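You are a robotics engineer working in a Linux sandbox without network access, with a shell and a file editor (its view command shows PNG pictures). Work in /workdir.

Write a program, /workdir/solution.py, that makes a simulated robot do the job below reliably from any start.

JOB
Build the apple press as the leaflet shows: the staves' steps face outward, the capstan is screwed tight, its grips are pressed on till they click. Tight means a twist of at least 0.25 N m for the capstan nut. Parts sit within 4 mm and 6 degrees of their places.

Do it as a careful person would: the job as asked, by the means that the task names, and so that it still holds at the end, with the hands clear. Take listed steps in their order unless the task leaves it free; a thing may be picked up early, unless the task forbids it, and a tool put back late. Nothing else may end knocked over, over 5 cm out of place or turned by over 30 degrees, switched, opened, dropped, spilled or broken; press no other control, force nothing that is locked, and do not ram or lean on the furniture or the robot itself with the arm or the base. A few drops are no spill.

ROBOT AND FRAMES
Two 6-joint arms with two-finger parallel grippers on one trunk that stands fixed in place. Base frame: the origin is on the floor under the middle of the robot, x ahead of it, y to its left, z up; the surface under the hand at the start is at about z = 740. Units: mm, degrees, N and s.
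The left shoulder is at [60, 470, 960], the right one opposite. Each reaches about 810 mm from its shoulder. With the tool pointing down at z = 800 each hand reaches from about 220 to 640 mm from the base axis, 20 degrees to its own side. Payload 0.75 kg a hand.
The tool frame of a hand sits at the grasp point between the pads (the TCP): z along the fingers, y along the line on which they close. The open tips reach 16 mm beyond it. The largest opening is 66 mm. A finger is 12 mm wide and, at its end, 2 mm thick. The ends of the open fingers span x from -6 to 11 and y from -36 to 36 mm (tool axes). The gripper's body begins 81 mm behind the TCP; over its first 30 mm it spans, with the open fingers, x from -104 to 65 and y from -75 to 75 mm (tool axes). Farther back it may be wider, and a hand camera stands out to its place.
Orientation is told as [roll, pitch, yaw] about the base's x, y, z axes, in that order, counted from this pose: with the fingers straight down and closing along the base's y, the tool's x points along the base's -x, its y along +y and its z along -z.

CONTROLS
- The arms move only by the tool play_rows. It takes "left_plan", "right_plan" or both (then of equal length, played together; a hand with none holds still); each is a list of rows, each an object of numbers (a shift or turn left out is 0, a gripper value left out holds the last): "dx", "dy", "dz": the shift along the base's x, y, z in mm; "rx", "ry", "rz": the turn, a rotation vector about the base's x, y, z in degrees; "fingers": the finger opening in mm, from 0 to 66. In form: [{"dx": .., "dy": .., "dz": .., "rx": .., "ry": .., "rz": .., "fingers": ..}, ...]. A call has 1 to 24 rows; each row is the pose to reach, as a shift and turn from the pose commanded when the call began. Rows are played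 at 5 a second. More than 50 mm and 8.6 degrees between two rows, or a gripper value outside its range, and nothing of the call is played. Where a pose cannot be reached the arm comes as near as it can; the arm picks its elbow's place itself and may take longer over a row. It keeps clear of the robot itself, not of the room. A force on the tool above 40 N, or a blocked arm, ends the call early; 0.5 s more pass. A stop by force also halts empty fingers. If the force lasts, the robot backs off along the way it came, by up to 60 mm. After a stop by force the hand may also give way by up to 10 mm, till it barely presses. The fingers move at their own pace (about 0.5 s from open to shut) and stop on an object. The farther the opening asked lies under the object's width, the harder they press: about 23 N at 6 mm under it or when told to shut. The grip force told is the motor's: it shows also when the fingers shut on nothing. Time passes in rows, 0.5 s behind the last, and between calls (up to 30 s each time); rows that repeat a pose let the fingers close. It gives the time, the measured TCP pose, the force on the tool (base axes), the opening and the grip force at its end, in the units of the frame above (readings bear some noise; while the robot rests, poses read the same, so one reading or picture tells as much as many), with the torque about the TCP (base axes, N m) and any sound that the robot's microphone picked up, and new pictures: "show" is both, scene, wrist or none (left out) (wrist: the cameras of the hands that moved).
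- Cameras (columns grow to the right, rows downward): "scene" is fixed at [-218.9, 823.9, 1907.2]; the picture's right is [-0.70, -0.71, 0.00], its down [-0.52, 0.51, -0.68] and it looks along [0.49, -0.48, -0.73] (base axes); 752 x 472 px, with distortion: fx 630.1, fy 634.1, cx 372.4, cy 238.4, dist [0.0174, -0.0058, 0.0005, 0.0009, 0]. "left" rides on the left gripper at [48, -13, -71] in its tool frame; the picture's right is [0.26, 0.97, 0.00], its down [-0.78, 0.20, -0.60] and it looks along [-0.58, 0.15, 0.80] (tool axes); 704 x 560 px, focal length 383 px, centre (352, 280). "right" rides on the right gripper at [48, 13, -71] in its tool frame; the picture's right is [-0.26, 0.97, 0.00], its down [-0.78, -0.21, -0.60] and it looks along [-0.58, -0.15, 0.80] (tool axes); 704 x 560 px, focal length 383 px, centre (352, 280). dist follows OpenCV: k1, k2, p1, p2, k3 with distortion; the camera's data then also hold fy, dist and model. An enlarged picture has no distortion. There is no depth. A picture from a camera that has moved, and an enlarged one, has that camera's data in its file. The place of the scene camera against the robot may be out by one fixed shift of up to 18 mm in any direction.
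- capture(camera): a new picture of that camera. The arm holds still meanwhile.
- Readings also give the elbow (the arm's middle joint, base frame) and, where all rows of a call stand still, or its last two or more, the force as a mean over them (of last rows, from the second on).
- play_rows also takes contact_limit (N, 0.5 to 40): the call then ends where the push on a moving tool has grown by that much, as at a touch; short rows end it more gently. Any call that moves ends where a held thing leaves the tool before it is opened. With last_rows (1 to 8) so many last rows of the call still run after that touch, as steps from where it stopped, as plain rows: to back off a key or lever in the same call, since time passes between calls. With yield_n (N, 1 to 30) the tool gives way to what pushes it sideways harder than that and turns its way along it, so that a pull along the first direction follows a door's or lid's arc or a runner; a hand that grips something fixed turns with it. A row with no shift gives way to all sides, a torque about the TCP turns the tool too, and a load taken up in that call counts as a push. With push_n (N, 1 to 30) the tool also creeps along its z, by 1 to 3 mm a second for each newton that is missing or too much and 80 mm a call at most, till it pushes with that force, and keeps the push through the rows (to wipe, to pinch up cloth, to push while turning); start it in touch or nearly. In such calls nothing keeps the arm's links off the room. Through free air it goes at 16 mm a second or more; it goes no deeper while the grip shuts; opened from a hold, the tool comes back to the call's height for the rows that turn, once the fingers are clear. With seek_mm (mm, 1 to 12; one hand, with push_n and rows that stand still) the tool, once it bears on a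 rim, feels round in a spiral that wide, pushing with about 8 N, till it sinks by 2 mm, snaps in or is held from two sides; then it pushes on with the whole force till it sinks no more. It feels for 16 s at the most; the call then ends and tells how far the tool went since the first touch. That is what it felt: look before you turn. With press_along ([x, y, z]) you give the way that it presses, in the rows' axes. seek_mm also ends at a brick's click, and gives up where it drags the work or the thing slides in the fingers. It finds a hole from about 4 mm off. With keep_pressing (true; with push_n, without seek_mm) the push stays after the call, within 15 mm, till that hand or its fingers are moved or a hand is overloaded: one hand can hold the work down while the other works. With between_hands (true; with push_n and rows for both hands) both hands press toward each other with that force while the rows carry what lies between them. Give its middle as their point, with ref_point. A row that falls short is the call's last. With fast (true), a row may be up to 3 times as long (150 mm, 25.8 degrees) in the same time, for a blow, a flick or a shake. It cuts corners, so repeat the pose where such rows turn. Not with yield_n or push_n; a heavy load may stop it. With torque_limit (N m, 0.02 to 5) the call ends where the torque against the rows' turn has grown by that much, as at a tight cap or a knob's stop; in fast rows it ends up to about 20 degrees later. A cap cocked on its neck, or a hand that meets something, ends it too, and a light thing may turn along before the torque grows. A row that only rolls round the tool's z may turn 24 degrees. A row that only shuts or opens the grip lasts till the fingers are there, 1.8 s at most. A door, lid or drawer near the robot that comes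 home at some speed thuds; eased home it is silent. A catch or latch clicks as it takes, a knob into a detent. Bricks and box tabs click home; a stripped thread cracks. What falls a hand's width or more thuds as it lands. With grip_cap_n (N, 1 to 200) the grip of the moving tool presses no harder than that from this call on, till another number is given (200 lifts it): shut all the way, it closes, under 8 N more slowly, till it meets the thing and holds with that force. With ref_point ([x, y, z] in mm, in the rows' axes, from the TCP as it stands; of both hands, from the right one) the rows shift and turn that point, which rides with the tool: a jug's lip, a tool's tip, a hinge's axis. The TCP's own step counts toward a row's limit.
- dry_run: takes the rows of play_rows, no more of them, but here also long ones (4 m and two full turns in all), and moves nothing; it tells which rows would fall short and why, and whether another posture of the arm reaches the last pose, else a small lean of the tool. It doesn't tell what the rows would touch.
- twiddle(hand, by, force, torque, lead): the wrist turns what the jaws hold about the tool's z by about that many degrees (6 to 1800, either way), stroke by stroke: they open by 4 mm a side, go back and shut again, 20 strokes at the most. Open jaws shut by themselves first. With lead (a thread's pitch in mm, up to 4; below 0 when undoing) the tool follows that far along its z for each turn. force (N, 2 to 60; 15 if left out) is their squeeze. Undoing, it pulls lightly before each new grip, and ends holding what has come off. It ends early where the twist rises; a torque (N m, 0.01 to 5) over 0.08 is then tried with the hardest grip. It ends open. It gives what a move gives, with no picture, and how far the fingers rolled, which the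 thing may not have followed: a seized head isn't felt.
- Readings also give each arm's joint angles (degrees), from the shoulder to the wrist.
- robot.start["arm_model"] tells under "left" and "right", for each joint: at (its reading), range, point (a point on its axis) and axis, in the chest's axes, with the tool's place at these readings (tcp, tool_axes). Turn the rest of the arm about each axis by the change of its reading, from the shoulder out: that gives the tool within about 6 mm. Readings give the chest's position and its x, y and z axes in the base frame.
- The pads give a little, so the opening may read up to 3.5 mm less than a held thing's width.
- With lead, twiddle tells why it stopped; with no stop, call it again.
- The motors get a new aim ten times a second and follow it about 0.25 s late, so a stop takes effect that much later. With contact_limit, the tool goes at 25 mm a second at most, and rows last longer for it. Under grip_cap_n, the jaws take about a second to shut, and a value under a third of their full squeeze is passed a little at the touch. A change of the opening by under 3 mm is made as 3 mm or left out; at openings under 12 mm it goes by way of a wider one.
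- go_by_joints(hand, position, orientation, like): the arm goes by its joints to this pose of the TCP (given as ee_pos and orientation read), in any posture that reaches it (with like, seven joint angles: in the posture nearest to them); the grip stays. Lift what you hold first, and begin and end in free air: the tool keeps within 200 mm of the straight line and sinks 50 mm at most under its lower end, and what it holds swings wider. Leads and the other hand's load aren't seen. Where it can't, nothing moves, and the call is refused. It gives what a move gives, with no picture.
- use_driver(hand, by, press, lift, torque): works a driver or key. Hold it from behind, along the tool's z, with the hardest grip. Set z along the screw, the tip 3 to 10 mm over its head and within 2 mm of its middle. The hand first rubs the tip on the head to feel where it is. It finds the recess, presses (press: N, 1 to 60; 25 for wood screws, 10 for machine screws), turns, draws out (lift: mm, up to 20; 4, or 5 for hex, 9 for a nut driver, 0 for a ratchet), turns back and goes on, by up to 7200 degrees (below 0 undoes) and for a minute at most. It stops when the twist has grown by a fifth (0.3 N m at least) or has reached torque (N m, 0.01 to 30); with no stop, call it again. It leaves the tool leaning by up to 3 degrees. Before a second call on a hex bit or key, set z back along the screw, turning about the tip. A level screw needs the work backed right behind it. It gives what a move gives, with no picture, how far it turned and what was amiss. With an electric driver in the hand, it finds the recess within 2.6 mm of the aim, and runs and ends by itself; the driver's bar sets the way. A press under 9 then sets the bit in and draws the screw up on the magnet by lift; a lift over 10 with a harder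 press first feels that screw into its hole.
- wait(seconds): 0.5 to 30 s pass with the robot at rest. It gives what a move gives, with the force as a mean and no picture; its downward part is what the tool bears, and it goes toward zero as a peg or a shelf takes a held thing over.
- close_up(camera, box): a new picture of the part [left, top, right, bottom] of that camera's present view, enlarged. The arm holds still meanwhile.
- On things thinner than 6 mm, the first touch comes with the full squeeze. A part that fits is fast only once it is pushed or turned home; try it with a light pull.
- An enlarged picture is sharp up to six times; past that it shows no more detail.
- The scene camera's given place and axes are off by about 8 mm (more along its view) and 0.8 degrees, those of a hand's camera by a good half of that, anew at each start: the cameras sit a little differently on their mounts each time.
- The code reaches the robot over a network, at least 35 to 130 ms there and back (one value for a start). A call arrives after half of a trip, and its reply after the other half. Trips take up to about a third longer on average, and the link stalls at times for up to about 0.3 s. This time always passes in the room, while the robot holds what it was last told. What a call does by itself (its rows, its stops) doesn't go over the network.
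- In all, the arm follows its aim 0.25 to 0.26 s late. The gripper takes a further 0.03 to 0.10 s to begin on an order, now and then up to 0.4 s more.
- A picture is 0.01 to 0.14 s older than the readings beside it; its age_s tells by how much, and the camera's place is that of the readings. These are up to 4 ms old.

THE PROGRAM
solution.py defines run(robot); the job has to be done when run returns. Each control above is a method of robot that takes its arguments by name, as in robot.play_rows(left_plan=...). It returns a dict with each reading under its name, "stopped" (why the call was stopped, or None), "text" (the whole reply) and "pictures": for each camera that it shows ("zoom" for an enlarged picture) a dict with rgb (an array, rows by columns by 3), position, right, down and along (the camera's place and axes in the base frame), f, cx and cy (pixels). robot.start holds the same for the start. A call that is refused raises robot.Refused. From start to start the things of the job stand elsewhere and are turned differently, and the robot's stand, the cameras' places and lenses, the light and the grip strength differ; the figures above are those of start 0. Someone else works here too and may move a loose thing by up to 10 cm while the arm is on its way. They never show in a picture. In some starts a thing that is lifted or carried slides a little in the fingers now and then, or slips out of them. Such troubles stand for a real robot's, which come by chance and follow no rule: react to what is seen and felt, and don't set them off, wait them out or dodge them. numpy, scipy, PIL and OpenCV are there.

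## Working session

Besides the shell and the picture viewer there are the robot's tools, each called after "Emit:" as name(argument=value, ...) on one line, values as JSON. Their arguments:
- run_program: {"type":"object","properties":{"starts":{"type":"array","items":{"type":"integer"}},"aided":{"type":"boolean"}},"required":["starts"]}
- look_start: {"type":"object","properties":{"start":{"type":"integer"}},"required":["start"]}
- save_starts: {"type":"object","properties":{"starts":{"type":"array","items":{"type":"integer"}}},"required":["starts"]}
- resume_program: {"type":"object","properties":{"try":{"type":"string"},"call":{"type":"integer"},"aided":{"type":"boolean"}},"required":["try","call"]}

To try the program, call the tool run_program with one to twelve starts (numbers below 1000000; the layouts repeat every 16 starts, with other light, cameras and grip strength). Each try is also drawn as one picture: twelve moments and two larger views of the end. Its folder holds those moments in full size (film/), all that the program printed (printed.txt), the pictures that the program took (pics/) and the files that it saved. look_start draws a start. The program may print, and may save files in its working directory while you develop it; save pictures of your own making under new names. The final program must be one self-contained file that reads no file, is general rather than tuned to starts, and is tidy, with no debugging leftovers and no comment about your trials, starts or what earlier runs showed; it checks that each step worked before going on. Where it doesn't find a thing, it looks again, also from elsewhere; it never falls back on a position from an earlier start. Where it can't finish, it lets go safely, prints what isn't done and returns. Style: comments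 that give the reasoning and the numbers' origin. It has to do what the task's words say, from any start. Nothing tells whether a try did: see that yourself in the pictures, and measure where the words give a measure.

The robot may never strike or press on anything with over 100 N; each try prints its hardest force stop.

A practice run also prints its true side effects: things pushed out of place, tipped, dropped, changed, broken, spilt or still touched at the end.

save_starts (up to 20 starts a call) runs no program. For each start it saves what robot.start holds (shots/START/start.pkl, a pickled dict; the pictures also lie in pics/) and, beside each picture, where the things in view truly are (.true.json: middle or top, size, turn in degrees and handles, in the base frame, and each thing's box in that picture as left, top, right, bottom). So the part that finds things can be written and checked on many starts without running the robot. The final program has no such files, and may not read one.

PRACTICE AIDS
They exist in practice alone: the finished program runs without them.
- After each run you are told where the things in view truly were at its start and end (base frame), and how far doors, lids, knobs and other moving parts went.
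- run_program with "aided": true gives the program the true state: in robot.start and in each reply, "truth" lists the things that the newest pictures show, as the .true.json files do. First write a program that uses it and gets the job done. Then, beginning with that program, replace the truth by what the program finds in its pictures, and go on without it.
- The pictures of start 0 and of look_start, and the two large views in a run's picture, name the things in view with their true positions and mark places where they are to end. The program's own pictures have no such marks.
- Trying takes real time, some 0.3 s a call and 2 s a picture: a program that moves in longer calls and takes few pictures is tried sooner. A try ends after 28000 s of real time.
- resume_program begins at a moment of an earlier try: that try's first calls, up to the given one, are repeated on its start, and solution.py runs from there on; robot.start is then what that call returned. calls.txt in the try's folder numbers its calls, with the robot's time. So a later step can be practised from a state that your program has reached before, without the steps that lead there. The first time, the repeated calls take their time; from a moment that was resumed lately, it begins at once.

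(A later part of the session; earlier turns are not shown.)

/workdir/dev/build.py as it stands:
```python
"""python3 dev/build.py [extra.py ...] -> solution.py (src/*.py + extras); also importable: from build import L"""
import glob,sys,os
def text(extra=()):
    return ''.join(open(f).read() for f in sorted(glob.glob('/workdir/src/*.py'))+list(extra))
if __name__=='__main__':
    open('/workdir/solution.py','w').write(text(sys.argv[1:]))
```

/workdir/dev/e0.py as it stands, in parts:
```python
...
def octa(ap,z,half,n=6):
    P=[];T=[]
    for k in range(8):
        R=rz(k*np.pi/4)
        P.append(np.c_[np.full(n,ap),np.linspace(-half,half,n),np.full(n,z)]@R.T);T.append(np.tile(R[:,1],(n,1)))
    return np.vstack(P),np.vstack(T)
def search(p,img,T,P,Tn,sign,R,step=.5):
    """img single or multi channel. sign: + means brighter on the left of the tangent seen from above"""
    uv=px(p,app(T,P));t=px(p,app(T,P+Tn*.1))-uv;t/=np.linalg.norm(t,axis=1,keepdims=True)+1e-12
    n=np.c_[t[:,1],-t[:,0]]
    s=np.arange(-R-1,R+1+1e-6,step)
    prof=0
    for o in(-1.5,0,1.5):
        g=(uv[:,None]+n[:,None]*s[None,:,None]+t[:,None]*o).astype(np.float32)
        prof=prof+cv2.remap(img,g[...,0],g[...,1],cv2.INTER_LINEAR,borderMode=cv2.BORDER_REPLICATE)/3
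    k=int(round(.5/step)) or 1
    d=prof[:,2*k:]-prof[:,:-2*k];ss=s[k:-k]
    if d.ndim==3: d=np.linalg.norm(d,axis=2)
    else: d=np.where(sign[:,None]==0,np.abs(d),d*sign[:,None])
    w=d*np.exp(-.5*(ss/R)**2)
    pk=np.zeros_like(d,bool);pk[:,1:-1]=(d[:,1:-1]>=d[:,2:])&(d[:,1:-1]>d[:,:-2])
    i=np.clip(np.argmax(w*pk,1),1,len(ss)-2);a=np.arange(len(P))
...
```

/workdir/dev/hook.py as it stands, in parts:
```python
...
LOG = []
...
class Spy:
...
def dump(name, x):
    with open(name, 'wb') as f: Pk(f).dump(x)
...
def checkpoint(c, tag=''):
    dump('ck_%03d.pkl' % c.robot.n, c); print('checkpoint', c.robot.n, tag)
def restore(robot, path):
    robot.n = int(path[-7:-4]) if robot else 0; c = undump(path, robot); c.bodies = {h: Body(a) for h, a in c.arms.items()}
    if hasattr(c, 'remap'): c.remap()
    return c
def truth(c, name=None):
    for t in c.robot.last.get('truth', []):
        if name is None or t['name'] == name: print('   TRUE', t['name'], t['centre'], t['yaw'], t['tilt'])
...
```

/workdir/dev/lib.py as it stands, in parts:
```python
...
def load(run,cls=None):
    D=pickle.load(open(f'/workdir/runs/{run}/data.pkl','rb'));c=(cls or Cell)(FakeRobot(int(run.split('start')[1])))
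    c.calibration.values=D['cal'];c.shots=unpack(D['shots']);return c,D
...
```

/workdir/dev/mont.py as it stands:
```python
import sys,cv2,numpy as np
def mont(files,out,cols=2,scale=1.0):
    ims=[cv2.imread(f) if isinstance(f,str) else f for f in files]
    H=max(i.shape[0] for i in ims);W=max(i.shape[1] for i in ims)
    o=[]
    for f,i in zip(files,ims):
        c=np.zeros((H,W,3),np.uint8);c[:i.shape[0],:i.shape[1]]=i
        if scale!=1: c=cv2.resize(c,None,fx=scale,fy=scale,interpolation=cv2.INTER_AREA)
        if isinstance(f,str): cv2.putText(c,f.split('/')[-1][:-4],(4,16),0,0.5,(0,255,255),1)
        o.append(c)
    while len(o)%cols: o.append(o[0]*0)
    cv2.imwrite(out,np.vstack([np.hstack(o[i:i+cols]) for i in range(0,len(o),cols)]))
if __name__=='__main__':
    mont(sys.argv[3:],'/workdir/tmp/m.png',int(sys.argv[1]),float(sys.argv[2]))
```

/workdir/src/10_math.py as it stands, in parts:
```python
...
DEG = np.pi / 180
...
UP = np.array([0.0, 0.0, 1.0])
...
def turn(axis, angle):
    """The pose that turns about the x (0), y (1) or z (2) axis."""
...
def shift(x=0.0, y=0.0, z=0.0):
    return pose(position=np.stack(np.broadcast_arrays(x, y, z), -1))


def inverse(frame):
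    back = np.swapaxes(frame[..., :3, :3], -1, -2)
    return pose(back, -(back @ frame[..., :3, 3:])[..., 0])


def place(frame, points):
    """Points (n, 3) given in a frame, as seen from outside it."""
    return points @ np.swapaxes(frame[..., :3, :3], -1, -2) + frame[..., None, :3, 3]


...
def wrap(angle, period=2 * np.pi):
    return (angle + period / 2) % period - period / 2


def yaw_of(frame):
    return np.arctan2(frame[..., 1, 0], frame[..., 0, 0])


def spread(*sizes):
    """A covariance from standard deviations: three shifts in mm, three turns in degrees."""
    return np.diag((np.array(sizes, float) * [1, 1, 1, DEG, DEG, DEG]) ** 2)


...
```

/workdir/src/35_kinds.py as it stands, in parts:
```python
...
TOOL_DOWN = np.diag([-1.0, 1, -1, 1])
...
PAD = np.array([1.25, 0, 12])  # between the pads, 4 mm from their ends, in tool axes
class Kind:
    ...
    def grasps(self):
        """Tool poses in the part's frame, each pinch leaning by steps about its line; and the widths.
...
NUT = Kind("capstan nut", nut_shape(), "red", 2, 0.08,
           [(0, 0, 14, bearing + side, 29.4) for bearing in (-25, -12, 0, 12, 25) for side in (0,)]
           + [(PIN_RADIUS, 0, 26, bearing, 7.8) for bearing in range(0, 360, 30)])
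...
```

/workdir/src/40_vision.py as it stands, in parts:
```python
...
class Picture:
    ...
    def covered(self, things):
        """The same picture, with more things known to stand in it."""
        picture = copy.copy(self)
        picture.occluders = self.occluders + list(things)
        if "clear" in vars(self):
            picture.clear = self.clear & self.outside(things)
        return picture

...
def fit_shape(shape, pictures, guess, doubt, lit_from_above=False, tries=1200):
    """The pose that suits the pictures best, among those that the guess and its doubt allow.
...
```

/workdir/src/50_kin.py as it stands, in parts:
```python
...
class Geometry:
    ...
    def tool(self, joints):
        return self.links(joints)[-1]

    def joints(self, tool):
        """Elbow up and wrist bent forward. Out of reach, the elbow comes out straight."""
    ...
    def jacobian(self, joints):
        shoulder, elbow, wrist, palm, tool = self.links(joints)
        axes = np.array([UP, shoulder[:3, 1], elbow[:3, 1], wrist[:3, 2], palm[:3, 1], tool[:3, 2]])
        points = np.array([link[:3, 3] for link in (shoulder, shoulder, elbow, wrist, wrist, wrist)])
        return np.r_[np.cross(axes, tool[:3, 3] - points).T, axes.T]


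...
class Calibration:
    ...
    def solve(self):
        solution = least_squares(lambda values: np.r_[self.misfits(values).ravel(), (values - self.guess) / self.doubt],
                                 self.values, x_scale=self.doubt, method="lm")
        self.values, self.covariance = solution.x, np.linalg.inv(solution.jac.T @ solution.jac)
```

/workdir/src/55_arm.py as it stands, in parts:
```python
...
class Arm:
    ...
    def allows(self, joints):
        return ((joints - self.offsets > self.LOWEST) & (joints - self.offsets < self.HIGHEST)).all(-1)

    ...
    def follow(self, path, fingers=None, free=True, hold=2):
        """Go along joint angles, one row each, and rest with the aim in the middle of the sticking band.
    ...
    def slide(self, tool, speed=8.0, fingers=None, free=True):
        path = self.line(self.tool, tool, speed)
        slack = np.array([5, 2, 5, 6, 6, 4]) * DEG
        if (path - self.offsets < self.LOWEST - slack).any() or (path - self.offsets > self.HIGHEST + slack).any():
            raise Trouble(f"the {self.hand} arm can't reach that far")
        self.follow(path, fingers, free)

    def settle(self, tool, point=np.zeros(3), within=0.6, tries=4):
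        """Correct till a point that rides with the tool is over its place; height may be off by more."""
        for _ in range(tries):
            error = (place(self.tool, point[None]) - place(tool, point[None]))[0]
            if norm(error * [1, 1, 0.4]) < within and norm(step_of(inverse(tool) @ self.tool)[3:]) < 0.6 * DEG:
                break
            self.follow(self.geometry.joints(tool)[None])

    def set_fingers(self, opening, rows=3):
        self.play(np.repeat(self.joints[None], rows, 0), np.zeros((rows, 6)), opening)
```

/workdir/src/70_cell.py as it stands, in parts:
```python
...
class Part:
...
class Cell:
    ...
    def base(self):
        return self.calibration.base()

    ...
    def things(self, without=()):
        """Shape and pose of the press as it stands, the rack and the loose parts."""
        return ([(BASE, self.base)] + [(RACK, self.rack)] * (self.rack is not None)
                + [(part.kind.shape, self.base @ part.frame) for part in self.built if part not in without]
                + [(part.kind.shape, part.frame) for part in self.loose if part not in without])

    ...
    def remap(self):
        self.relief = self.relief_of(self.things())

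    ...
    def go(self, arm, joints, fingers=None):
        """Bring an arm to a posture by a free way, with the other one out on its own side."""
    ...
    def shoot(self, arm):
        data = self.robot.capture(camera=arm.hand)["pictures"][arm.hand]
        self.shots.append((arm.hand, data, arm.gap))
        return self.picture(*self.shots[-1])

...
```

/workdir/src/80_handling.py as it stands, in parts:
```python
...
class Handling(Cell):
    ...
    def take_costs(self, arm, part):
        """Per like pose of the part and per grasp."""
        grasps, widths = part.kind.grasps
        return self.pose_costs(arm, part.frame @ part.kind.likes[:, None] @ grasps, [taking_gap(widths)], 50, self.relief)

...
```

Emit:
resume_program(try="016_start0", call=421, aided=true)

```text
start 0: the program ran to its end; ended at 1182 s after 30 calls; force stops 0; side effects: none; picture: runs/017_start0/film.png
truly, at the start (base frame, mm): strainer plate middle [299.0, 220.0, 747.0], turned 135.0 degrees; pressing board middle [392.0, -161.0, 754.0], turned -76.0 degrees; spacer block middle [314.0, 22.0, 753.0], turned 87.0 degrees; spacer block middle [560.0, -266.0, 753.0], turned 31.0 degrees; thrust collar middle [512.0, -105.0, 744.0], turned 137.0 degrees; stave middle [296.0, 440.0, 798.0], turned -90.0 degrees; stave middle [296.0, 360.0, 798.0], turned -90.0 degrees; stave middle [342.0, 440.0, 798.0], turned -90.0 degrees; stave middle [342.0, 360.0, 798.0], turned -90.0 degrees; stave middle [388.0, 440.0, 798.0], turned -90.0 degrees; stave middle [388.0, 360.0, 798.0], turned -90.0 degrees; stave middle [434.0, 440.0, 798.0], turned -90.0 degrees; stave middle [434.0, 360.0, 798.0], turned -90.0 degrees; basket hoop middle [533.0, 467.0, 748.0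], turned -173.0 degrees; capstan nut middle [591.0, 20.0, 757.0], turned -89.0 degrees; capstan grip middle [379.0, -309.0, 753.0], turned 144.0 degrees
truly, at the end (base frame, mm): pressing board middle [485.0, 150.0, 820.0], turned -17.0 degrees; spacer block middle [485.0, 149.0, 847.0], turned 26.0 degrees; spacer block middle [485.0, 150.0, 873.0], turned -150.0 degrees; thrust collar middle [486.0, 149.0, 890.0], turned -135.0 degrees; stave middle [485.0, 215.0, 845.0], turned -180.0 degrees; stave middle [439.0, 103.0, 845.0], turned -45.0 degrees; stave middle [485.0, 84.0, 844.0], turned 0.0 degrees; stave middle [532.0, 103.0, 844.0], turned 45.0 degrees; stave middle [438.0, 196.0, 844.0], turned -135.0 degrees; stave middle [532.0, 196.0, 844.0], turned 135.0 degrees; stave middle [551.0, 150.0, 844.0], turned 90.0 degrees; stave middle [419.0, 150.0, 844.0], turned -90.0 degrees; basket hoop middle [485.0, 150.0, 889.0], turned -180.0 degrees; capstan nut middle [485.0, 150.0, 923.0], turned -120.0 degrees; capstan grip middle [379.0, -309.0, 753.0], turned 144.0 degrees; capstan grip middle [457.0, -21.0, 753.0], turned 179.0 degrees
capstan nut right final 2.2 lean -50
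   seen [ 2.28  1.45 -0.05  0.    0.25 -0.07]
   at [0.4  0.01 0.01] [-0.13 -0.21 -0.32]
   gap 7.4 7.8 23.1
   hold 0.64 241 [ 1.23  0.44 -0.96  0.73 -1.12 -0.14] [0.51 0.33 0.15 0.61 0.12 0.17]
   base False [0. 0. 0.]
   over [-0.21  0.83 14.38] 11
   in [0.96 1.61 6.3 ]
   down [0.96 1.5  6.33]
   TRUE capstan nut [485.0, 150.0, 923.0] -120.0 0
checkpoint 445 
   TRUE capstan nut [485.0, 150.0, 923.0] -120.0 0
checkpoint 451
```

```bash
cd /workdir; ls runs/017_start0/pics; python3 dev/mont.py 2 0.9 $(ls runs/017_start0/pics/*.png | tail -4)
```

```text
481_left.json
481_left.png
486_right.json
486_right.png
496_right.json
496_right.png
506_right.json
506_right.png
511_left.json
511_left.png
512_zoom.json
512_zoom.png
```

View /workdir/tmp/m.png

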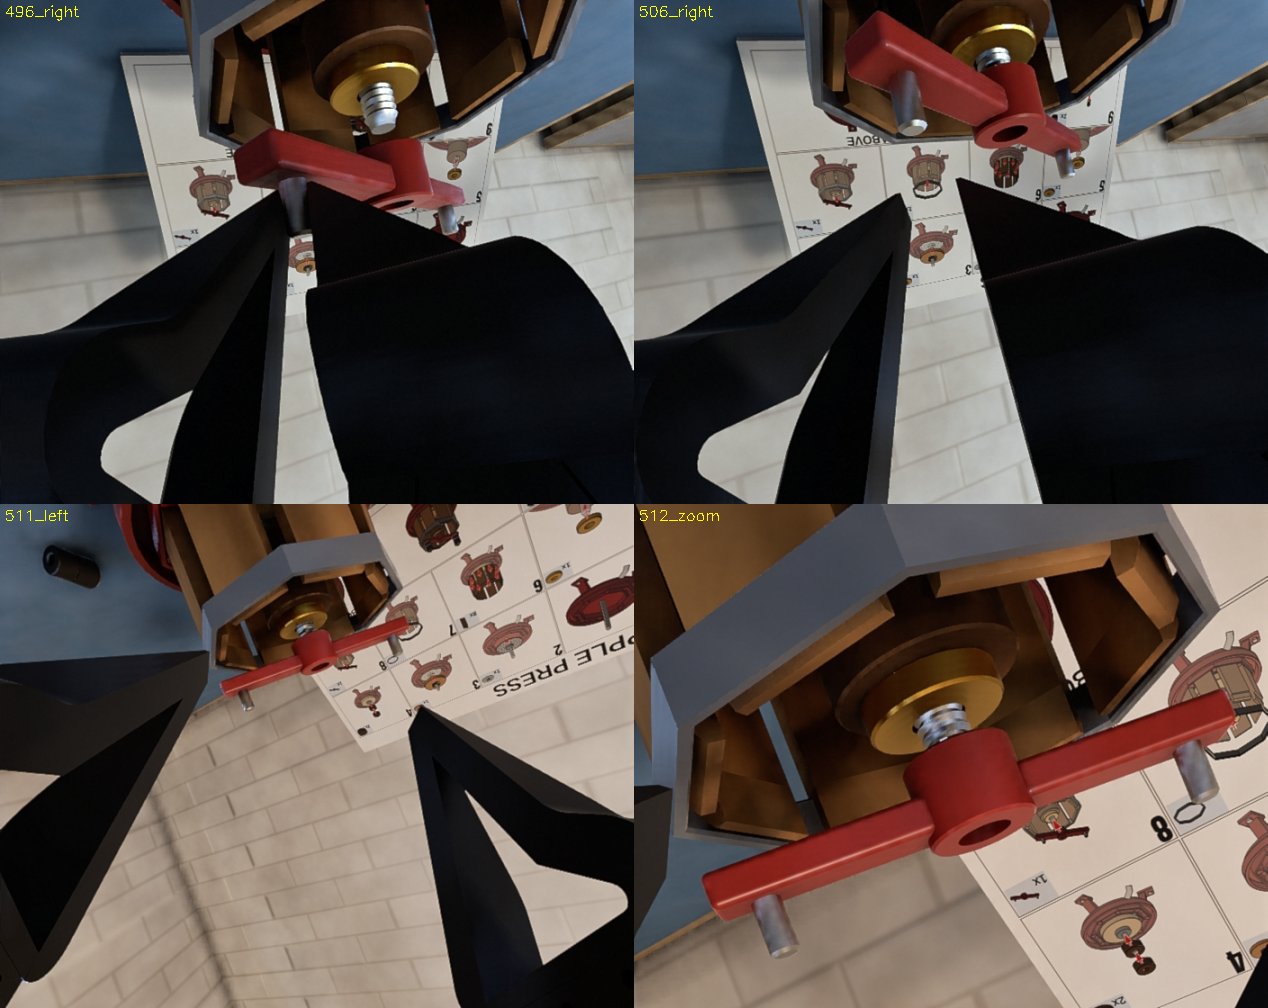

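```bash
cd /workdir; cat > dev/m6.py <<'E'
TIP = np.array([1.25, 0, 16])
def run(robot):
    robot = Spy(robot); c = restore(robot, '/workdir/runs/017_start0/ck_451.pkl'); arm = c.arms['left']
    try:
        nut = c.built[-1]; nut.frame[2, 3] = 114
        u = yaw_of(c.base) * 0 + np.arctan2(*(c.base[:3, 3] - arm.geometry.shoulder)[1::-1])
        orient = turn(2, u) @ TOOL_DOWN @ turn(1, -30 * DEG); print(orient[:3, 2], u / DEG)
        if orient[:2, 2] @ [np.cos(u), np.sin(u)] < 0: orient = turn(2, u) @ TOOL_DOWN @ turn(1, 30 * DEG)
        def tools(phi, z): return shift(*c.base[:3, 3]) @ shift(45 * np.cos(u + phi), 45 * np.sin(u + phi), z) @ orient @ shift(*-TIP)
        def look(guess):
            p = c.shoot(arm); truth(c, NUT.name); g = c.base @ guess
            f = fit_shape(NUT.shape, [p.covered(c.things([nut]))], g, spread(.5, .5, 2, 1, 1, 10)); nut.frame = inverse(c.base) @ f.frame
            print('  nut %.2f %d' % (f.share, f.count), nut.frame[:3, 3], 'yaw %.1f' % (yaw_of(nut.frame) / DEG), 'tilt', nut.frame[:2, 2] / DEG); c.shots = []; c.remap()
        for k in range(6):
            phi = (yaw_of(c.base @ nut.frame) - u + 10 * DEG) % np.pi - 10 * DEG + 28 * DEG; z = nut.frame[2, 3] + 8
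            c.go(arm, arm.geometry.joints(tools(phi, z + 40)), 0)
            arm.slide(tools(phi, z), 6)
            arc = np.linspace(phi, -5 * DEG, int(phi / (6 * DEG)) + 2)[1:]
            for part in np.array_split(arc, 3):
                q = arm.geometry.joints(tools(part, z)); arm.follow(q, free=False)
                print('  phi %.0f' % (part[-1] / DEG), 'lag', (tools(part[-1], z) - arm.tool)[:3, 3], (q[-1] - arm.joints) / DEG, arm.reply['left_contact_force'], arm.sounds)
            arm.slide(shift(z=40) @ tools(5 * DEG, z), 8, free=False)
            look(shift(z=nut.frame[2, 3] - 1.5) @ turn(2, u - 22 * DEG - yaw_of(c.base)))
        checkpoint(c)
    except Exception: traceback.print_exc(); checkpoint(c)
    dump('log.pkl', LOG)
E
python3 dev/build.py dev/hook.py dev/m6.py
```

```text
(no output)
```

Emit:
resume_program(try="017_start0", call=451, aided=true)

```text
start 0: the program ran to its end; ended at 1303 s after 43 calls; force stops 0; side effects: none; picture: runs/018_start0/film.png
truly, at the start (base frame, mm): strainer plate middle [299.0, 220.0, 747.0], turned 135.0 degrees; pressing board middle [392.0, -161.0, 754.0], turned -76.0 degrees; spacer block middle [314.0, 22.0, 753.0], turned 87.0 degrees; spacer block middle [560.0, -266.0, 753.0], turned 31.0 degrees; thrust collar middle [512.0, -105.0, 744.0], turned 137.0 degrees; stave middle [296.0, 440.0, 798.0], turned -90.0 degrees; stave middle [296.0, 360.0, 798.0], turned -90.0 degrees; stave middle [342.0, 440.0, 798.0], turned -90.0 degrees; stave middle [342.0, 360.0, 798.0], turned -90.0 degrees; stave middle [388.0, 440.0, 798.0], turned -90.0 degrees; stave middle [388.0, 360.0, 798.0], turned -90.0 degrees; stave middle [434.0, 440.0, 798.0], turned -90.0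 degrees; stave middle [434.0, 360.0, 798.0], turned -90.0 degrees; basket hoop middle [533.0, 467.0, 748.0], turned -173.0 degrees; capstan nut middle [591.0, 20.0, 757.0], turned -89.0 degrees; capstan grip middle [379.0, -309.0, 753.0], turned 144.0 degrees
truly, at the end (base frame, mm): pressing board middle [485.0, 150.0, 820.0], turned -17.0 degrees; spacer block middle [485.0, 150.0, 873.0], turned -150.0 degrees; thrust collar middle [486.0, 149.0, 890.0], turned -135.0 degrees; stave middle [485.0, 215.0, 845.0], turned -180.0 degrees; stave middle [439.0, 103.0, 845.0], turned -45.0 degrees; stave middle [485.0, 84.0, 844.0], turned 0.0 degrees; stave middle [532.0, 103.0, 844.0], turned 45.0 degrees; stave middle [438.0, 196.0, 844.0], turned -135.0 degrees; stave middle [532.0, 196.0, 844.0], turned 135.0 degrees; stave middle [551.0, 150.0, 844.0], turned 90.0 degrees; stave middle [419.0, 150.0, 844.0], turned -90.0 degrees; basket hoop middle [485.0, 150.0, 889.0], turned -180.0 degrees; capstan nut middle [485.0, 150.0, 918.0], turned -72.0 degrees; capstan grip middle [379.0, -309.0, 753.0], turned 144.0 degrees; leaflet middle [753.0, 254.0, 873.0], turned -85.0 degrees
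[ 0.4  -0.31 -0.87] -37.757610695271865
  phi 82 lag [ 0.07 -2.05  0.11] [-0.11  0.18 -0.29 -0.33  0.09  0.09] [0.7, 0.1, -0.1] 
  phi 38 lag [-0.09 -2.   -1.21] [-0.1   0.29 -0.23 -0.34 -0.03  0.23] [1.1, 0.9, -1.0] 
  phi -5 lag [-2.72 -1.53 -3.15] [-0.25  0.17  0.22 -0.17  0.01 -0.31] [2.9, -0.1, 0.4] 
   TRUE capstan nut [485.0, 150.0, 922.0] 111.0 0
  nut 0.75 148 [  0.5    0.46 112.62] yaw -69.0 tilt [ 1.15 -0.84]
  phi 116 lag [ 1.5  -0.14  0.76] [ 0.1   0.08 -0.19 -0.14 -0.11  0.43] [0.0, -1.4, -0.7] 
  phi 55 lag [ 0.02 -1.43  0.45] [-0.13  0.1  -0.24  0.06  0.11 -0.31] [-0.9, 0.9, -1.6] 
  phi -5 lag [-2.9  -2.9  -2.54] [-0.34  0.3  -0.16 -0.33  0.36 -0.01] [3.0, -0.2, 1.5] 
   TRUE capstan nut [485.0, 150.0, 921.0] -70.0 0
  nut 0.71 150 [  0.54   0.65 111.48] yaw -69.8 tilt [ 1.26 -0.7 ]
  phi 115 lag [ 1.7  -0.2   0.99] [ 0.15  0.13 -0.36 -0.31  0.12  0.43] [-0.3, -1.7, -0.3] 
  phi 55 lag [ 0.1  -0.31 -0.  ] [-0.01  0.04 -0.06 -0.05  0.01  0.24] [-1.7, 1.2, -1.7] 
  phi -5 lag [-2.47 -2.02 -2.67] [-0.33  0.27 -0.09  0.06  0.32 -0.21] [6.3, -3.2, 2.8] 
   TRUE capstan nut [485.0, 150.0, 920.0] 109.0 0
  nut 0.73 151 [  0.55   0.59 110.63] yaw -71.3 tilt [ 1.17 -0.85]
  phi 114 lag [ 1.56 -0.48  1.18] [-0.    0.03 -0.17  0.2  -0.23 -0.2 ] [0.2, -1.2, -1.2] 
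  phi 55 lag [ 0.51 -1.27  0.63] [ 0.03  0.12 -0.28 -0.49  0.08  0.52] [-1.5, 1.3, 0.3] 
  phi -5 lag [-2.36 -1.9  -2.44] [-0.23  0.26 -0.11 -0.33  0.36  0.  ] [3.5, -0.6, -1.1] 
   TRUE capstan nut [485.0, 150.0, 920.0] -72.0 0
  nut 0.73 151 [  0.51   0.41 110.01] yaw -71.7 tilt [ 1.02 -1.08]
  phi 112 lag [ 1.07 -0.2   1.15] [ 0.07 -0.05 -0.04 -0.14 -0.25  0.06] [0.8, -1.1, -0.4] 
  phi 50 lag [ 0.51 -1.1   0.72] [-0.04  0.09 -0.25 -0.11  0.06  0.16] [-2.3, 1.6, -2.5] 
  phi -5 lag [-2.37 -3.03 -1.44] [-0.4   0.19 -0.09  0.05  0.11 -0.18] [2.3, -0.6, -0.1] 
   TRUE capstan nut [485.0, 150.0, 919.0] 109.0 0
  nut 0.72 148 [  0.51   0.59 108.86] yaw -71.3 tilt [ 1.14 -0.9 ]
  phi 112 lag [1.   0.06 1.21] [ 0.01 -0.06 -0.07  0.22 -0.13 -0.21] [-0.8, -0.7, -2.0] 
  phi 51 lag [-0.   -1.38 -0.33] [-0.11  0.16 -0.18 -0.05  0.02  0.05] [0.5, -0.4, -1.0] 
  phi -5 lag [-2.55 -2.7  -2.2 ] [-0.34  0.26 -0.13 -0.15  0.27 -0.15] [5.0, -2.6, 1.5] 
   TRUE capstan nut [485.0, 150.0, 918.0] -72.0 0
  nut 0.69 145 [  0.52   0.39 108.09] yaw -71.5 tilt [ 1.25 -0.89]
checkpoint 494
```

```bash
cd /workdir; python3 - <<'E'
s=open('dev/m6.py').read()
s=s.replace("017_start0/ck_451","018_start0/ck_494").replace("nut.frame[2, 3] = 114","pass")
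a=s.index("        for k in range(6):");b=s.index("    except")
s=s[:a]+'''        for k in range(8):
            phi = (yaw_of(c.base @ nut.frame) - u + 10 * DEG) % np.pi - 10 * DEG + 28 * DEG; z = nut.frame[2, 3] + 8
            fine = nut.frame[2, 3] < 104.6
            if fine: checkpoint(c)
            c.go(arm, arm.geometry.joints(tools(phi, z + 40)), 0)
            arm.slide(tools(phi, z), 6)
            arc = np.linspace(phi, -5 * DEG, int(phi / (3 * DEG if fine else 6 * DEG)) + 2)[1:]; stop = False
            for part in np.array_split(arc, len(arc) // 2 if fine else 1):
                q = arm.geometry.joints(tools(part, z)); arm.follow(q, free=False)
                n = np.array([np.sin(u + part[-1] - 17 * DEG), -np.cos(u + part[-1] - 17 * DEG), 0]); F = np.array(arm.reply['left_contact_force'])
                tip = place(arm.tool, TIP[None])[0] - c.base[:3, 3]
                if fine: print('  phi %.0f %.1f' % (part[-1] / DEG, wrap(np.arctan2(tip[1], tip[0]) - u) / DEG), 'lag %.1f' % (n @ (tools(part[-1], z) - arm.tool)[:3, 3]), (q[-1] - arm.joints) / DEG, 'F %.1f' % (F @ n), arm.reply['left_ft_torque'], arm.sounds)
                if F @ n < -13: stop = True; break
            if stop: c.shoot(arm); truth(c, NUT.name); arm.slide(tools(part[-1] + 25 * DEG, z), 4, free=False)
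            arm.slide(shift(z=40) @ (arm.tool if stop else tools(5 * DEG, z)), 8, free=False)
            look(shift(z=nut.frame[2, 3] - .9) @ turn(2, u + part[-1] - (10 if stop else 27) * DEG - yaw_of(c.base)))
            if stop: break
        checkpoint(c)
'''+s[b:]
open('dev/m7.py','w').write(s)
E
python3 dev/build.py dev/hook.py dev/m7.py
```

```text
(no output)
```

Emit:
resume_program(try="018_start0", call=494, aided=true)

```text
start 0: the program ran to its end; ended at 1536 s after 110 calls; force stops 0; side effects: none; picture: runs/019_start0/film.png
truly, at the start (base frame, mm): strainer plate middle [299.0, 220.0, 747.0], turned 135.0 degrees; pressing board middle [392.0, -161.0, 754.0], turned -76.0 degrees; spacer block middle [314.0, 22.0, 753.0], turned 87.0 degrees; spacer block middle [560.0, -266.0, 753.0], turned 31.0 degrees; thrust collar middle [512.0, -105.0, 744.0], turned 137.0 degrees; stave middle [296.0, 440.0, 798.0], turned -90.0 degrees; stave middle [296.0, 360.0, 798.0], turned -90.0 degrees; stave middle [342.0, 440.0, 798.0], turned -90.0 degrees; stave middle [342.0, 360.0, 798.0], turned -90.0 degrees; stave middle [388.0, 440.0, 798.0], turned -90.0 degrees; stave middle [388.0, 360.0, 798.0], turned -90.0 degrees; stave middle [434.0, 440.0, 798.0], turned -90.0 degrees; stave middle [434.0, 360.0, 798.0], turned -90.0 degrees; basket hoop middle [533.0, 467.0, 748.0], turned -173.0 degrees; capstan nut middle [591.0, 20.0, 757.0], turned -89.0 degrees; capstan grip middle [379.0, -309.0, 753.0], turned 144.0 degrees
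truly, at the end (base frame, mm): pressing board middle [485.0, 150.0, 820.0], turned -17.0 degrees; spacer block middle [485.0, 149.0, 847.0], turned 26.0 degrees; spacer block middle [485.0, 150.0, 873.0], turned -150.0 degrees; thrust collar middle [486.0, 149.0, 890.0], turned -135.0 degrees; stave middle [485.0, 215.0, 845.0], turned -180.0 degrees; stave middle [439.0, 103.0, 845.0], turned -45.0 degrees; stave middle [485.0, 84.0, 844.0], turned 0.0 degrees; stave middle [532.0, 103.0, 844.0], turned 45.0 degrees; stave middle [532.0, 196.0, 844.0], turned 135.0 degrees; stave middle [551.0, 150.0, 844.0], turned 90.0 degrees; basket hoop middle [485.0, 150.0, 889.0], turned -180.0 degrees; capstan nut middle [485.0, 150.0, 912.0], turned -135.0 degrees; capstan grip middle [379.0, -309.0, 753.0], turned 144.0 degrees; capstan grip middle [457.0, -21.0, 753.0], turned 179.0 degrees; leaflet middle [753.0, 254.0, 873.0], turned -85.0 degrees
2  0.03  0.08 -0.24 -0.2 ] F -0.3 [0.02, 0.12, -0.01] 
  phi 51 51.5 lag 1.0 [-0.08 -0.04  0.05 -0.21 -0.01  0.02] F 1.1 [0.15, 0.27, -0.06] 
  phi 44 45.7 lag 1.1 [-0.1   0.05  0.01 -0.06 -0.16  0.07] F 0.0 [0.18, 0.16, -0.04] 
  phi 38 40.4 lag 1.9 [-0.17  0.09  0.02 -0.16 -0.09 -0.08] F 0.3 [0.14, 0.28, -0.03] 
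  phi 32 34.9 lag 2.1 [-0.15  0.12 -0.13 -0.2  -0.16  0.13] F -3.3 [-0.11, -0.28, 0.0] 
  phi 26 29.1 lag 2.5 [-0.24  0.07  0.02 -0.06 -0.25 -0.13] F -1.5 [0.13, 0.06, -0.05] 
  phi 20 24.5 lag 3.9 [-0.34  0.19 -0.12 -0.27  0.09 -0.06] F -2.7 [0.15, 0.25, -0.07] 
  phi 14 19.7 lag 4.8 [-0.43  0.19 -0.07 -0.29 -0.05 -0.2 ] F -1.3 [-0.11, -0.29, 0.01] 
  phi 7 12.7 lag 4.1 [-0.36  0.24 -0.11 -0.26  0.05 -0.09] F -1.6 [-0.2, -0.23, -0.01] 
  phi 1 5.7 lag 3.4 [-0.28  0.23  0.   -0.34 -0.05 -0.13] F 0.4 [-0.1, -0.26, 0.02] 
  phi -5 0.1 lag 3.9 [-0.44  0.32 -0.12  0.2   0.3  -0.44] F -1.0 [-0.13, -0.27, 0.01] 
   TRUE capstan nut [485.0, 150.0, 912.0] -69.0 0
  nut 0.72 152 [  0.52   0.45 102.4 ] yaw -69.1 tilt [ 1.14 -0.66]
checkpoint 584 
  phi 167 166.0 lag -0.4 [-0.09 -0.   -0.02 -0.14 -0.21  0.03] F 0.1 [0.01, 0.1, 0.03] 
  phi 161 161.7 lag 1.0 [-0.    0.09 -0.3   0.2   0.15 -0.38] F -5.6 [-0.19, -0.23, 0.02] 
  phi 155 156.3 lag 1.1 [ 0.13 -0.03  0.02  0.01 -0.16 -0.07] F -1.9 [-0.12, -0.1, 0.01] 
  phi 149 149.8 lag 0.8 [ 0.16 -0.02 -0.06 -0.08  0.1   0.29] F -0.5 [-0.09, -0.08, 0.02] 
  phi 142 143.8 lag 1.0 [ 0.02 -0.01 -0.09  0.4  -0.03 -0.41] F -3.4 [-0.12, -0.08, 0.05] 
  phi 136 137.5 lag 0.9 [ 0.03 -0.07 -0.06  0.16 -0.1  -0.37] F 1.6 [0.12, 0.26, -0.03] 
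  phi 130 131.6 lag 0.9 [ 0.09 -0.14 -0.07  0.19 -0.03 -0.08] F 1.0 [0.12, 0.14, -0.02] 
  phi 124 125.6 lag 1.1 [ 0.06 -0.11 -0.09  0.07 -0.14 -0.25] F 2.6 [0.15, 0.16, -0.02] 
  phi 118 119.0 lag 0.6 [ 0.02 -0.19  0.07  0.34 -0.25 -0.24] F 1.5 [0.15, 0.16, -0.03] 
  phi 112 114.2 lag 1.5 [ 0.09 -0.01 -0.27  0.31 -0.   -0.51] F -2.8 [0.17, 0.23, -0.05] 
  phi 106 108.5 lag 2.0 [-0.09 -0.07 -0.3   0.67 -0.15 -0.7 ] F -3.5 [-0.01, -0.1, 0.01] 
  phi 99 102.0 lag 1.8 [-0.03 -0.18 -0.24  0.22 -0.15 -0.09] F -3.7 [-0.06, -0.04, 0.05] 
  phi 93 97.8 lag 3.2 [-0.04 -0.05 -0.35  0.02 -0.47 -0.17] F -6.0 [0.06, -0.09, -0.01] 
  phi 87 94.2 lag 4.9 [-0.06  0.24 -0.77  0.01 -0.44 -0.36] F -15.9 [-0.06, -0.2, 0.02] 
   TRUE capstan nut [485.0, 150.0, 912.0] -135.0 0
   TRUE capstan nut [485.0, 150.0, 912.0] -135.0 0
  nut 0.72 214 [  0.44   0.4  102.85] yaw 44.6 tilt [0.66 0.27]
checkpoint 604
```

```bash
cd /workdir; grep -v "^checkpoint" runs/019_start0/printed.txt | cut -c1-110 | head -52 | awk 'NR<12 || /nut/ || NR>36'; python3 - <<'E'
import pickle
L=pickle.load(open('/workdir/runs/019_start0/log.pkl','rb'))
print(L[-5]['r']['text']); print(L[-5]['r'].keys())
E
```

```text
[ 0.4  -0.31 -0.87] -37.757610695271865
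   TRUE capstan nut [485.0, 150.0, 917.0] 110.0 0
  nut 0.68 146 [  0.59   0.43 107.04] yaw -70.4 tilt [ 1.31 -0.73]
   TRUE capstan nut [485.0, 150.0, 916.0] -72.0 0
  nut 0.71 151 [  0.57   0.47 106.  ] yaw -71.6 tilt [ 1.03 -0.87]
   TRUE capstan nut [485.0, 150.0, 915.0] 108.0 0
  nut 0.70 151 [  0.6    0.49 105.37] yaw -72.0 tilt [ 1.06 -0.79]
   TRUE capstan nut [485.0, 150.0, 914.0] -71.0 0
  nut 0.71 150 [  0.62   0.53 104.22] yaw -70.8 tilt [ 1.29 -0.84]
  phi 165 164.7 lag -0.6 [ 0.06 -0.14  0.14 -0.49 -0.03  0.47] F 4.0 [0.14, 0.26, 0.01] 
  phi 159 160.6 lag 1.0 [-0.01 -0.02  0.02  0.54 -0.18 -0.65] F -2.7 [-0.1, -0.24, -0.03] 
  phi 1 6.3 lag 4.1 [-0.38  0.17  0.   -0.18  0.12 -0.08] F -1.7 [-0.11, -0.1, -0.04] 
  phi -5 -0.5 lag 3.5 [-0.37  0.26 -0.14  0.05  0.39 -0.17] F -3.5 [-0.08, -0.1, -0.04] 
   TRUE capstan nut [485.0, 150.0, 913.0] 109.0 0
  nut 0.73 151 [  0.66   0.52 103.41] yaw -71.4 tilt [ 0.93 -1.02]
  phi 168 169.3 lag 1.4 [ 0.07  0.11 -0.2   0.21 -0.05 -0.06] F -0.9 [0.05, -0.03, -0.01] 
  phi 162 161.0 lag -0.2 [-0.19 -0.03 -0.12  0.46 -0.03 -0.66] F -2.5 [-0.17, -0.18, 0.07] 
  phi 155 155.4 lag 0.1 [-0.03  0.   -0.09  0.11  0.11 -0.22] F 3.0 [0.13, 0.32, 0.0] 
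  phi 149 149.3 lag 0.1 [-0.   -0.03 -0.05 -0.05  0.    0.2 ] F -3.0 [-0.11, -0.09, 0.03] 
  phi 143 144.1 lag 0.9 [ 0.04  0.08 -0.21  0.12  0.13 -0.08] F -3.2 [-0.08, -0.11, 0.03] 
  phi 137 138.3 lag 1.0 [-0.07 -0.02 -0.16  0.66  0.02 -0.71] F -3.8 [-0.08, -0.07, 0.06] 
  phi 131 131.8 lag 0.8 [ 0.   -0.12 -0.07  0.26 -0.05 -0.39] F -0.0 [0.09, 0.13, -0.03] 
  phi 125 126.0 lag 1.0 [-0.   -0.13 -0.09  0.22 -0.13 -0.17] F 0.8 [0.1, 0.1, 0.0] 
  phi 118 119.5 lag 0.6 [ 0.07 -0.2   0.02  0.03 -0.17 -0.2 ] F 1.7 [0.15, 0.16, -0.05] 
  phi 112 113.8 lag 1.1 [-0.04 -0.12 -0.01  0.24 -0.34 -0.11] F -0.5 [0.17, 0.19, -0.02] 
  phi 106 107.7 lag 1.3 [-0.1  -0.06 -0.25  0.38  0.02 -0.64] F -1.8 [0.03, 0.06, -0.01] 
  phi 100 100.9 lag 0.8 [-0.08 -0.15  0.01  0.17 -0.23 -0.34] F -2.5 [0.01, -0.11, -0.01] 
time: 1530.4
left_ee_pos: [503.7, 193.0, 914.4]
left_orientation: [-1.4, -29.3, -35.7]
left_contact_force: [-15.0, 9.3, -5.1]
left_ft_torque: [-0.06, -0.2, 0.02]
left_finger_gap: 0.0
left_grasp_force: 17.4
left_joint angles: [30.4, 19.8, 0.0, 96.6, 6.9, 34.8, -10.3]
left_elbow: [196.1, 390.1, 1222.0]
right_ee_pos: [375.9, -462.1, 1129.6]
right_orientation: [2.9, -17.3, 1.3]
right_contact_force: [-0.1, -0.2, -1.0]
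right_ft_torque: [-0.02, 0.01, -0.01]
right_finger_gap: 65.9
right_grasp_force: 0.0
right_joint angles: [-0.8, -18.3, 0.0, 97.4, 3.5, 83.7, -2.5]
right_elbow: [22.1, -469.0, 1264.0]
left joints allow a turn about the tool's z of: [160.0, -180.0]
chest position: [-0.0, 0.1, 960.1]
chest axes: [[1.0, 0.0, 0.0001], [0.0, 1.0, -0.0001], [-0.0001, 0.0001, 1.0]]
dict_keys(['stopped', 'text', 'time', 'left_ee_pos', 'left_orientation', 'left_contact_force', 'left_ft_torque', 'left_finger_gap', 'left_grasp_force', 'left_joint angles', 'left_elbow', 'right_ee_pos', 'right_orientation', 'right_contact_force', 'right_ft_torque', 'right_finger_gap', 'right_grasp_force', 'right_joint angles', 'right_elbow', "left joints allow a turn about the tool's z of", 'chest position', 'chest axes', 'truth'])
```

```bash
cd /workdir; grep -n "" runs/019_start0/calls.txt | sed -n '594,604p'; cat > dev/m8.py <<'E'
TIP = np.array([1.25, 0, 16])
def run(robot):
    robot = Spy(robot); c = restore(robot, '/workdir/runs/019_start0/ck_584.pkl'); arm = c.arms['left']
    try:
        nut = c.built[-1]
        def look():
            p = c.shoot(arm); g = c.base @ nut.frame
            f = fit_shape(NUT.shape, [p.covered(c.things([nut]))], g, spread(.5, .5, 2, 1, 1, 10)); nut.frame = inverse(c.base) @ f.frame
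            c.shots = []; c.remap(); return '  nut %.2f z %.2f yaw %.1f true %s' % (f.share, nut.frame[2, 3], yaw_of(nut.frame) / DEG, [t['yaw'] for t in robot.last['truth'] if t['name'] == NUT.name])
        for rnd in range(3):
            part = Part(NUT, c.base @ nut.frame); cost = c.take_costs(arm, part); cost[:, NUT.grasps[1] > 10] = np.inf
            i, j = np.unravel_index(cost.argmin(), cost.shape); in_nut = NUT.likes[i] @ NUT.grasps[0][j]; tool = part.frame @ in_nut; print(cost.min(), tool[:3, 2])
            c.go(arm, arm.geometry.joints(shift(z=30) @ tool), 24); arm.slide(shift(z=8) @ tool); arm.settle(shift(z=8) @ tool, PAD, 1.2); arm.slide(tool, 3); arm.set_fingers(0, 5)
            start = inverse(part.frame) @ arm.tool; print('gap', arm.gap, arm.reply['left_contact_force']); done = False
            for a in np.r_[4:33:4] if rnd < 1 else np.arange(1.5, 45, 1.5):
                goal = part.frame @ turn(2, -a * DEG) @ start; q = arm.geometry.joints(goal)
                if not arm.allows(q): break
                arm.follow(q[None], free=False)
                r = arm.tool[:3, 3] - c.base[:3, 3]; tq = np.cross(r, arm.reply['left_contact_force'])[2] / 1000 + arm.reply['left_ft_torque'][2]
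                J = arm.geometry.jacobian(q); twist = np.linalg.solve(J, np.r_[np.cross(UP, r), UP])
                pad = place(inverse(part.frame) @ arm.tool, PAD[None])[0]; p0 = place(start, PAD[None])[0]
                print(a, 'went %.1f' % (wrap(np.arctan2(p0[1], p0[0]) - np.arctan2(pad[1], pad[0])) / DEG), 'tq %.2f' % tq, (q - arm.joints) / DEG, twist if a < 5 else '', look() if tq > .3 else '', arm.sounds)
                if tq > 1.7: done = True; break
            arm.follow(arm.joints[None], free=False); arm.set_fingers(24, 4); arm.slide(shift(z=35) @ arm.tool, 8, free=False)
            nut.frame = nut.frame @ turn(2, 0 if done else -a * DEG); print(look())
            if done: break
        checkpoint(c)
    except Exception: traceback.print_exc(); checkpoint(c)
    dump('log.pkl', LOG)
E
python3 dev/build.py dev/hook.py dev/m8.py
```

```text
594:594 1519.4 s play_rows
595:595 1521.2 s play_rows
596:596 1523.0 s play_rows
597:597 1524.9 s play_rows
598:598 1526.7 s play_rows
599:599 1528.5 s play_rows
600:600 1530.4 s play_rows
601:601 1530.5 s capture
602:602 1532.9 s play_rows
603:603 1535.8 s play_rows
604:604 1535.9 s capture
```

Emit:
resume_program(try="019_start0", call=584, aided=true)

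```text
start 0: the program ran to its end; ended at 1588 s after 65 calls; force stops 0; side effects: none; picture: runs/020_start0/film.png
truly, at the start (base frame, mm): strainer plate middle [299.0, 220.0, 747.0], turned 135.0 degrees; pressing board middle [392.0, -161.0, 754.0], turned -76.0 degrees; spacer block middle [314.0, 22.0, 753.0], turned 87.0 degrees; spacer block middle [560.0, -266.0, 753.0], turned 31.0 degrees; thrust collar middle [512.0, -105.0, 744.0], turned 137.0 degrees; stave middle [296.0, 440.0, 798.0], turned -90.0 degrees; stave middle [296.0, 360.0, 798.0], turned -90.0 degrees; stave middle [342.0, 440.0, 798.0], turned -90.0 degrees; stave middle [342.0, 360.0, 798.0], turned -90.0 degrees; stave middle [388.0, 440.0, 798.0], turned -90.0 degrees; stave middle [388.0, 360.0, 798.0], turned -90.0 degrees; stave middle [434.0, 440.0, 798.0], turned -90.0 degrees; stave middle [434.0, 360.0, 798.0], turned -90.0 degrees; basket hoop middle [533.0, 467.0, 748.0], turned -173.0 degrees; capstan nut middle [591.0, 20.0, 757.0], turned -89.0 degrees; capstan grip middle [379.0, -309.0, 753.0], turned 144.0 degrees
truly, at the end (base frame, mm): pressing board middle [485.0, 151.0, 820.0], turned -17.0 degrees; spacer block middle [485.0, 149.0, 847.0], turned 25.0 degrees; spacer block middle [485.0, 150.0, 873.0], turned -151.0 degrees; thrust collar middle [485.0, 149.0, 890.0], turned -136.0 degrees; stave middle [485.0, 215.0, 845.0], turned -180.0 degrees; stave middle [439.0, 103.0, 845.0], turned -45.0 degrees; stave middle [485.0, 84.0, 844.0], turned 0.0 degrees; stave middle [532.0, 103.0, 844.0], turned 45.0 degrees; stave middle [438.0, 196.0, 844.0], turned -135.0 degrees; stave middle [532.0, 196.0, 844.0], turned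 135.0 degrees; stave middle [551.0, 150.0, 844.0], turned 90.0 degrees; stave middle [419.0, 150.0, 844.0], turned -90.0 degrees; basket hoop middle [485.0, 150.0, 889.0], turned -180.0 degrees; capstan nut middle [485.0, 150.0, 912.0], turned -134.0 degrees; capstan grip middle [379.0, -309.0, 753.0], turned 144.0 degrees; capstan grip middle [457.0, -21.0, 753.0], turned 179.0 degrees
.89]   nut 0.68 z 99.92 yaw -103.2 true [-102.0] 
4.5 went 3.7 tq -0.35 [ 0.02  0.17 -0.27  0.04  0.08  0.2 ] [-0.03 -0.46  0.78 -0.01 -0.63 -0.88]  
6.0 went 5.3 tq 0.72 [ 0.05  0.24 -0.35 -0.09  0.22  0.08]    nut 0.68 z 99.77 yaw -105.7 true [-105.0] 
7.5 went 6.9 tq 0.97 [ 0.03  0.08 -0.08 -0.12 -0.08 -0.16]    nut 0.68 z 99.91 yaw -107.5 true [-107.0] 
9.0 went 8.3 tq 0.95 [ 0.    0.02  0.01 -0.05 -0.22 -0.18]    nut 0.69 z 99.65 yaw -108.9 true [-108.0] 
10.5 went 10.0 tq -0.42 [ 0.01  0.05 -0.03 -0.07 -0.1  -0.16]   
12.0 went 11.6 tq 0.52 [-0.05  0.06 -0.07  0.01 -0.05 -0.13]    nut 0.69 z 99.90 yaw -112.7 true [-111.0] 
13.5 went 12.8 tq 1.05 [ 0.04  0.25 -0.37 -0.1   0.22  0.04]    nut 0.70 z 99.76 yaw -113.4 true [-113.0] 
15.0 went 14.2 tq 0.51 [ 0.01  0.15 -0.2  -0.14 -0.02 -0.13]    nut 0.69 z 99.77 yaw -114.8 true [-114.0] 
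16.5 went 15.3 tq 0.19 [ 0.01  0.15 -0.2  -0.07 -0.12 -0.12]   
18.0 went 16.7 tq 0.16 [ 0.03  0.16 -0.16 -0.2  -0.17 -0.16]   
19.5 went 18.9 tq -0.14 [ 0.01 -0.05  0.15 -0.14 -0.32 -0.22]   
21.0 went 19.9 tq 0.23 [-0.04  0.    0.03 -0.07 -0.34 -0.18]   
22.5 went 21.2 tq -0.54 [-0.    0.04  0.02 -0.2  -0.36 -0.22]   
24.0 went 22.8 tq 0.28 [-0.03 -0.01  0.11 -0.13 -0.42 -0.21]   
25.5 went 23.8 tq 1.60 [-0.04  0.19 -0.28 -0.05 -0.2  -0.36]    nut 0.67 z 100.68 yaw -124.8 true [-124.0] 
27.0 went 25.2 tq 1.01 [-0.    0.15 -0.2  -0.19 -0.3  -0.29]    nut 0.67 z 100.74 yaw -126.3 true [-126.0] 
28.5 went 26.7 tq 0.40 [-0.09  0.21 -0.33 -0.01 -0.19 -0.37]    nut 0.69 z 100.89 yaw -127.8 true [-127.0] 
30.0 went 27.9 tq 0.97 [-0.02  0.19 -0.24 -0.16 -0.36 -0.18]    nut 0.68 z 99.69 yaw -128.8 true [-128.0] 
31.5 went 29.4 tq 0.87 [-0.09  0.3  -0.51 -0.07 -0.14 -0.45]    nut 0.66 z 99.48 yaw -130.2 true [-129.0] 
33.0 went 30.4 tq -0.76 [-0.04  0.27 -0.38 -0.24 -0.36 -0.36]   
34.5 went 31.5 tq 0.70 [-0.01  0.11 -0.11 -0.35 -0.69 -0.49]    nut 0.67 z 99.68 yaw -132.7 true [-132.0] 
36.0 went 33.1 tq -0.24 [-0.13  0.03  0.01 -0.06 -0.77 -0.23]   
Traceback (most recent call last):
  File "solution.py", line 1742, in run
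    arm.follow(arm.joints[None], free=False); arm.set_fingers(24, 4); arm.slide(shift(z=35) @ arm.tool, 8, free=False)
                                                                      ~~~~~~~~~^^^^^^^^^^^^^^^^^^^^^^^^^^^^^^^^^^^^^^^
  File "solution.py", line 1039, in slide
    raise Trouble(f"the {self.hand} arm can't reach that far")
<run_path>.Trouble: the left arm can't reach that far
checkpoint 649
```

```bash
cd /workdir; cut -c1-150 runs/020_start0/printed.txt | head -16; python3 - <<'E'
import pickle
L=pickle.load(open('/workdir/runs/020_start0/log.pkl','rb'))
for l in L[-22:]:
    r=l['r']
    if l['name']=='play_rows':print(l['n'],r['left_contact_force'],r['left_ft_torque'],r['left_joint angles'],r['left_finger_gap'])
E
```

```text
0.6505108295563466 [ 0.1  -0.31 -0.95]
gap 7.4 [-1.8, 0.5, 0.4]
4 went 3.5 tq 0.26 [ 0.02 -0.05  0.14  0.05 -0.26 -0.15] [-0.2  -0.3   0.46  0.22 -0.47 -1.22]  
8 went 7.0 tq 0.48 [ 0.06 -0.01  0.09  0.02 -0.32 -0.15]    nut 0.66 z 101.71 yaw -75.6 true [-75.0] 
12 went 11.3 tq -0.50 [ 0.06 -0.08  0.17 -0.05 -0.35 -0.27]   
16 went 15.5 tq 0.10 [ 0.09 -0.1   0.24 -0.13 -0.37 -0.25]   
20 went 18.5 tq 0.91 [ 0.02  0.18 -0.28  0.17 -0.06 -0.29]    nut 0.65 z 101.32 yaw -86.8 true [-86.0] 
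24 went 22.7 tq 0.39 [ 0.07  0.1  -0.1  -0.09 -0.23 -0.25]    nut 0.69 z 99.76 yaw -91.2 true [-91.0] 
28 went 28.1 tq -0.73 [ 0.05 -0.13  0.28 -0.14 -0.29 -0.05]   
32 went 31.6 tq 0.78 [ 0.07 -0.05  0.17 -0.15 -0.28  0.1 ]    nut 0.67 z 99.67 yaw -100.2 true [-100.0] 
  nut 0.65 z 100.96 yaw -100.5 true [-100.0]
0.7406017080510597 [-0.07 -0.31 -0.95]
gap 7.4 [-0.9, -0.7, 0.1]
1.5 went 1.2 tq 0.39 [ 0.01 -0.05  0.09 -0.01 -0.17 -0.06] [-0.05 -0.44  0.75  0.   -0.62 -0.9 ]   nut 0.65 z 99.84 yaw -101.8 true [-101.0] 
3.0 went 2.9 tq 0.41 [ 0.01 -0.13  0.24 -0.04 -0.29 -0.2 ] [-0.04 -0.45  0.77 -0.01 -0.62 -0.89]   nut 0.68 z 99.92 yaw -103.2 true [-102.0] 
4.5 went 3.7 tq -0.35 [ 0.02  0.17 -0.27  0.04  0.08  0.2 ] [-0.03 -0.46  0.78 -0.01 -0.63 -0.88]  
628 [-2.3, 1.0, -0.5] [0.03, -0.02, 0.03] [22.7, 37.2, 0.0, 60.5, 20.0, 84.9, 84.0] 7.4
629 [-2.4, 0.5, 0.4] [0.04, -0.08, 0.01] [22.8, 38.0, 0.0, 59.1, 19.8, 85.9, 82.8] 7.4
630 [1.1, -1.9, -0.5] [0.06, -0.05, -0.02] [22.8, 39.1, 0.0, 57.1, 19.8, 87.4, 81.5] 7.4
631 [-3.1, 1.1, -1.0] [0.01, -0.13, 0.02] [22.8, 39.9, 0.0, 55.6, 19.8, 88.5, 80.5] 7.4
632 [5.3, -1.8, 0.9] [0.18, 0.15, -0.19] [22.9, 40.8, 0.0, 54.0, 19.6, 89.7, 79.3] 7.4
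633 [-3.5, 1.4, 0.2] [-0.01, -0.16, 0.04] [23.0, 41.8, 0.0, 52.3, 19.6, 91.0, 78.2] 7.4
634 [-22.8, 8.5, -8.9] [-0.31, -0.38, 0.1] [23.0, 42.5, 0.0, 50.9, 19.6, 91.9, 76.9] 7.4
636 [-14.8, 6.8, -3.6] [-0.14, -0.31, -0.01] [23.1, 43.7, 0.0, 48.9, 19.3, 93.3, 75.9] 7.4
638 [-6.8, 4.1, -0.6] [-0.1, -0.03, -0.1] [23.2, 44.6, 0.0, 47.1, 19.4, 94.5, 74.8] 7.4
640 [-13.7, 3.8, -2.4] [-0.17, -0.38, 0.14] [23.3, 45.7, 0.0, 45.1, 19.1, 96.0, 73.9] 7.4
642 [-11.9, 6.4, -0.4] [-0.27, -0.21, 0.03] [23.3, 46.7, 0.0, 43.2, 19.1, 97.2, 72.7] 7.4
644 [10.0, -3.3, 3.6] [0.11, 0.2, -0.14] [23.5, 48.0, 0.0, 40.9, 18.9, 98.8, 71.7] 7.4
645 [-12.0, 5.6, 0.2] [0.01, 0.16, -0.1] [23.7, 49.5, 0.0, 38.1, 18.7, 100.7, 70.7] 7.4
647 [3.3, 1.8, 7.5] [-0.07, 0.3, -0.17] [23.7, 51.0, 0.0, 35.4, 18.8, 102.4, 69.9] 7.4
648 [18.0, -8.2, 4.9] [0.12, 0.02, -0.02] [23.6, 50.8, 0.0, 35.7, 18.9, 102.2, 69.8] 7.4
649 [10.5, -4.1, 1.7] [0.13, 0.13, -0.04] [23.6, 50.8, 0.0, 35.7, 19.0, 102.2, 69.8] 24.4
```

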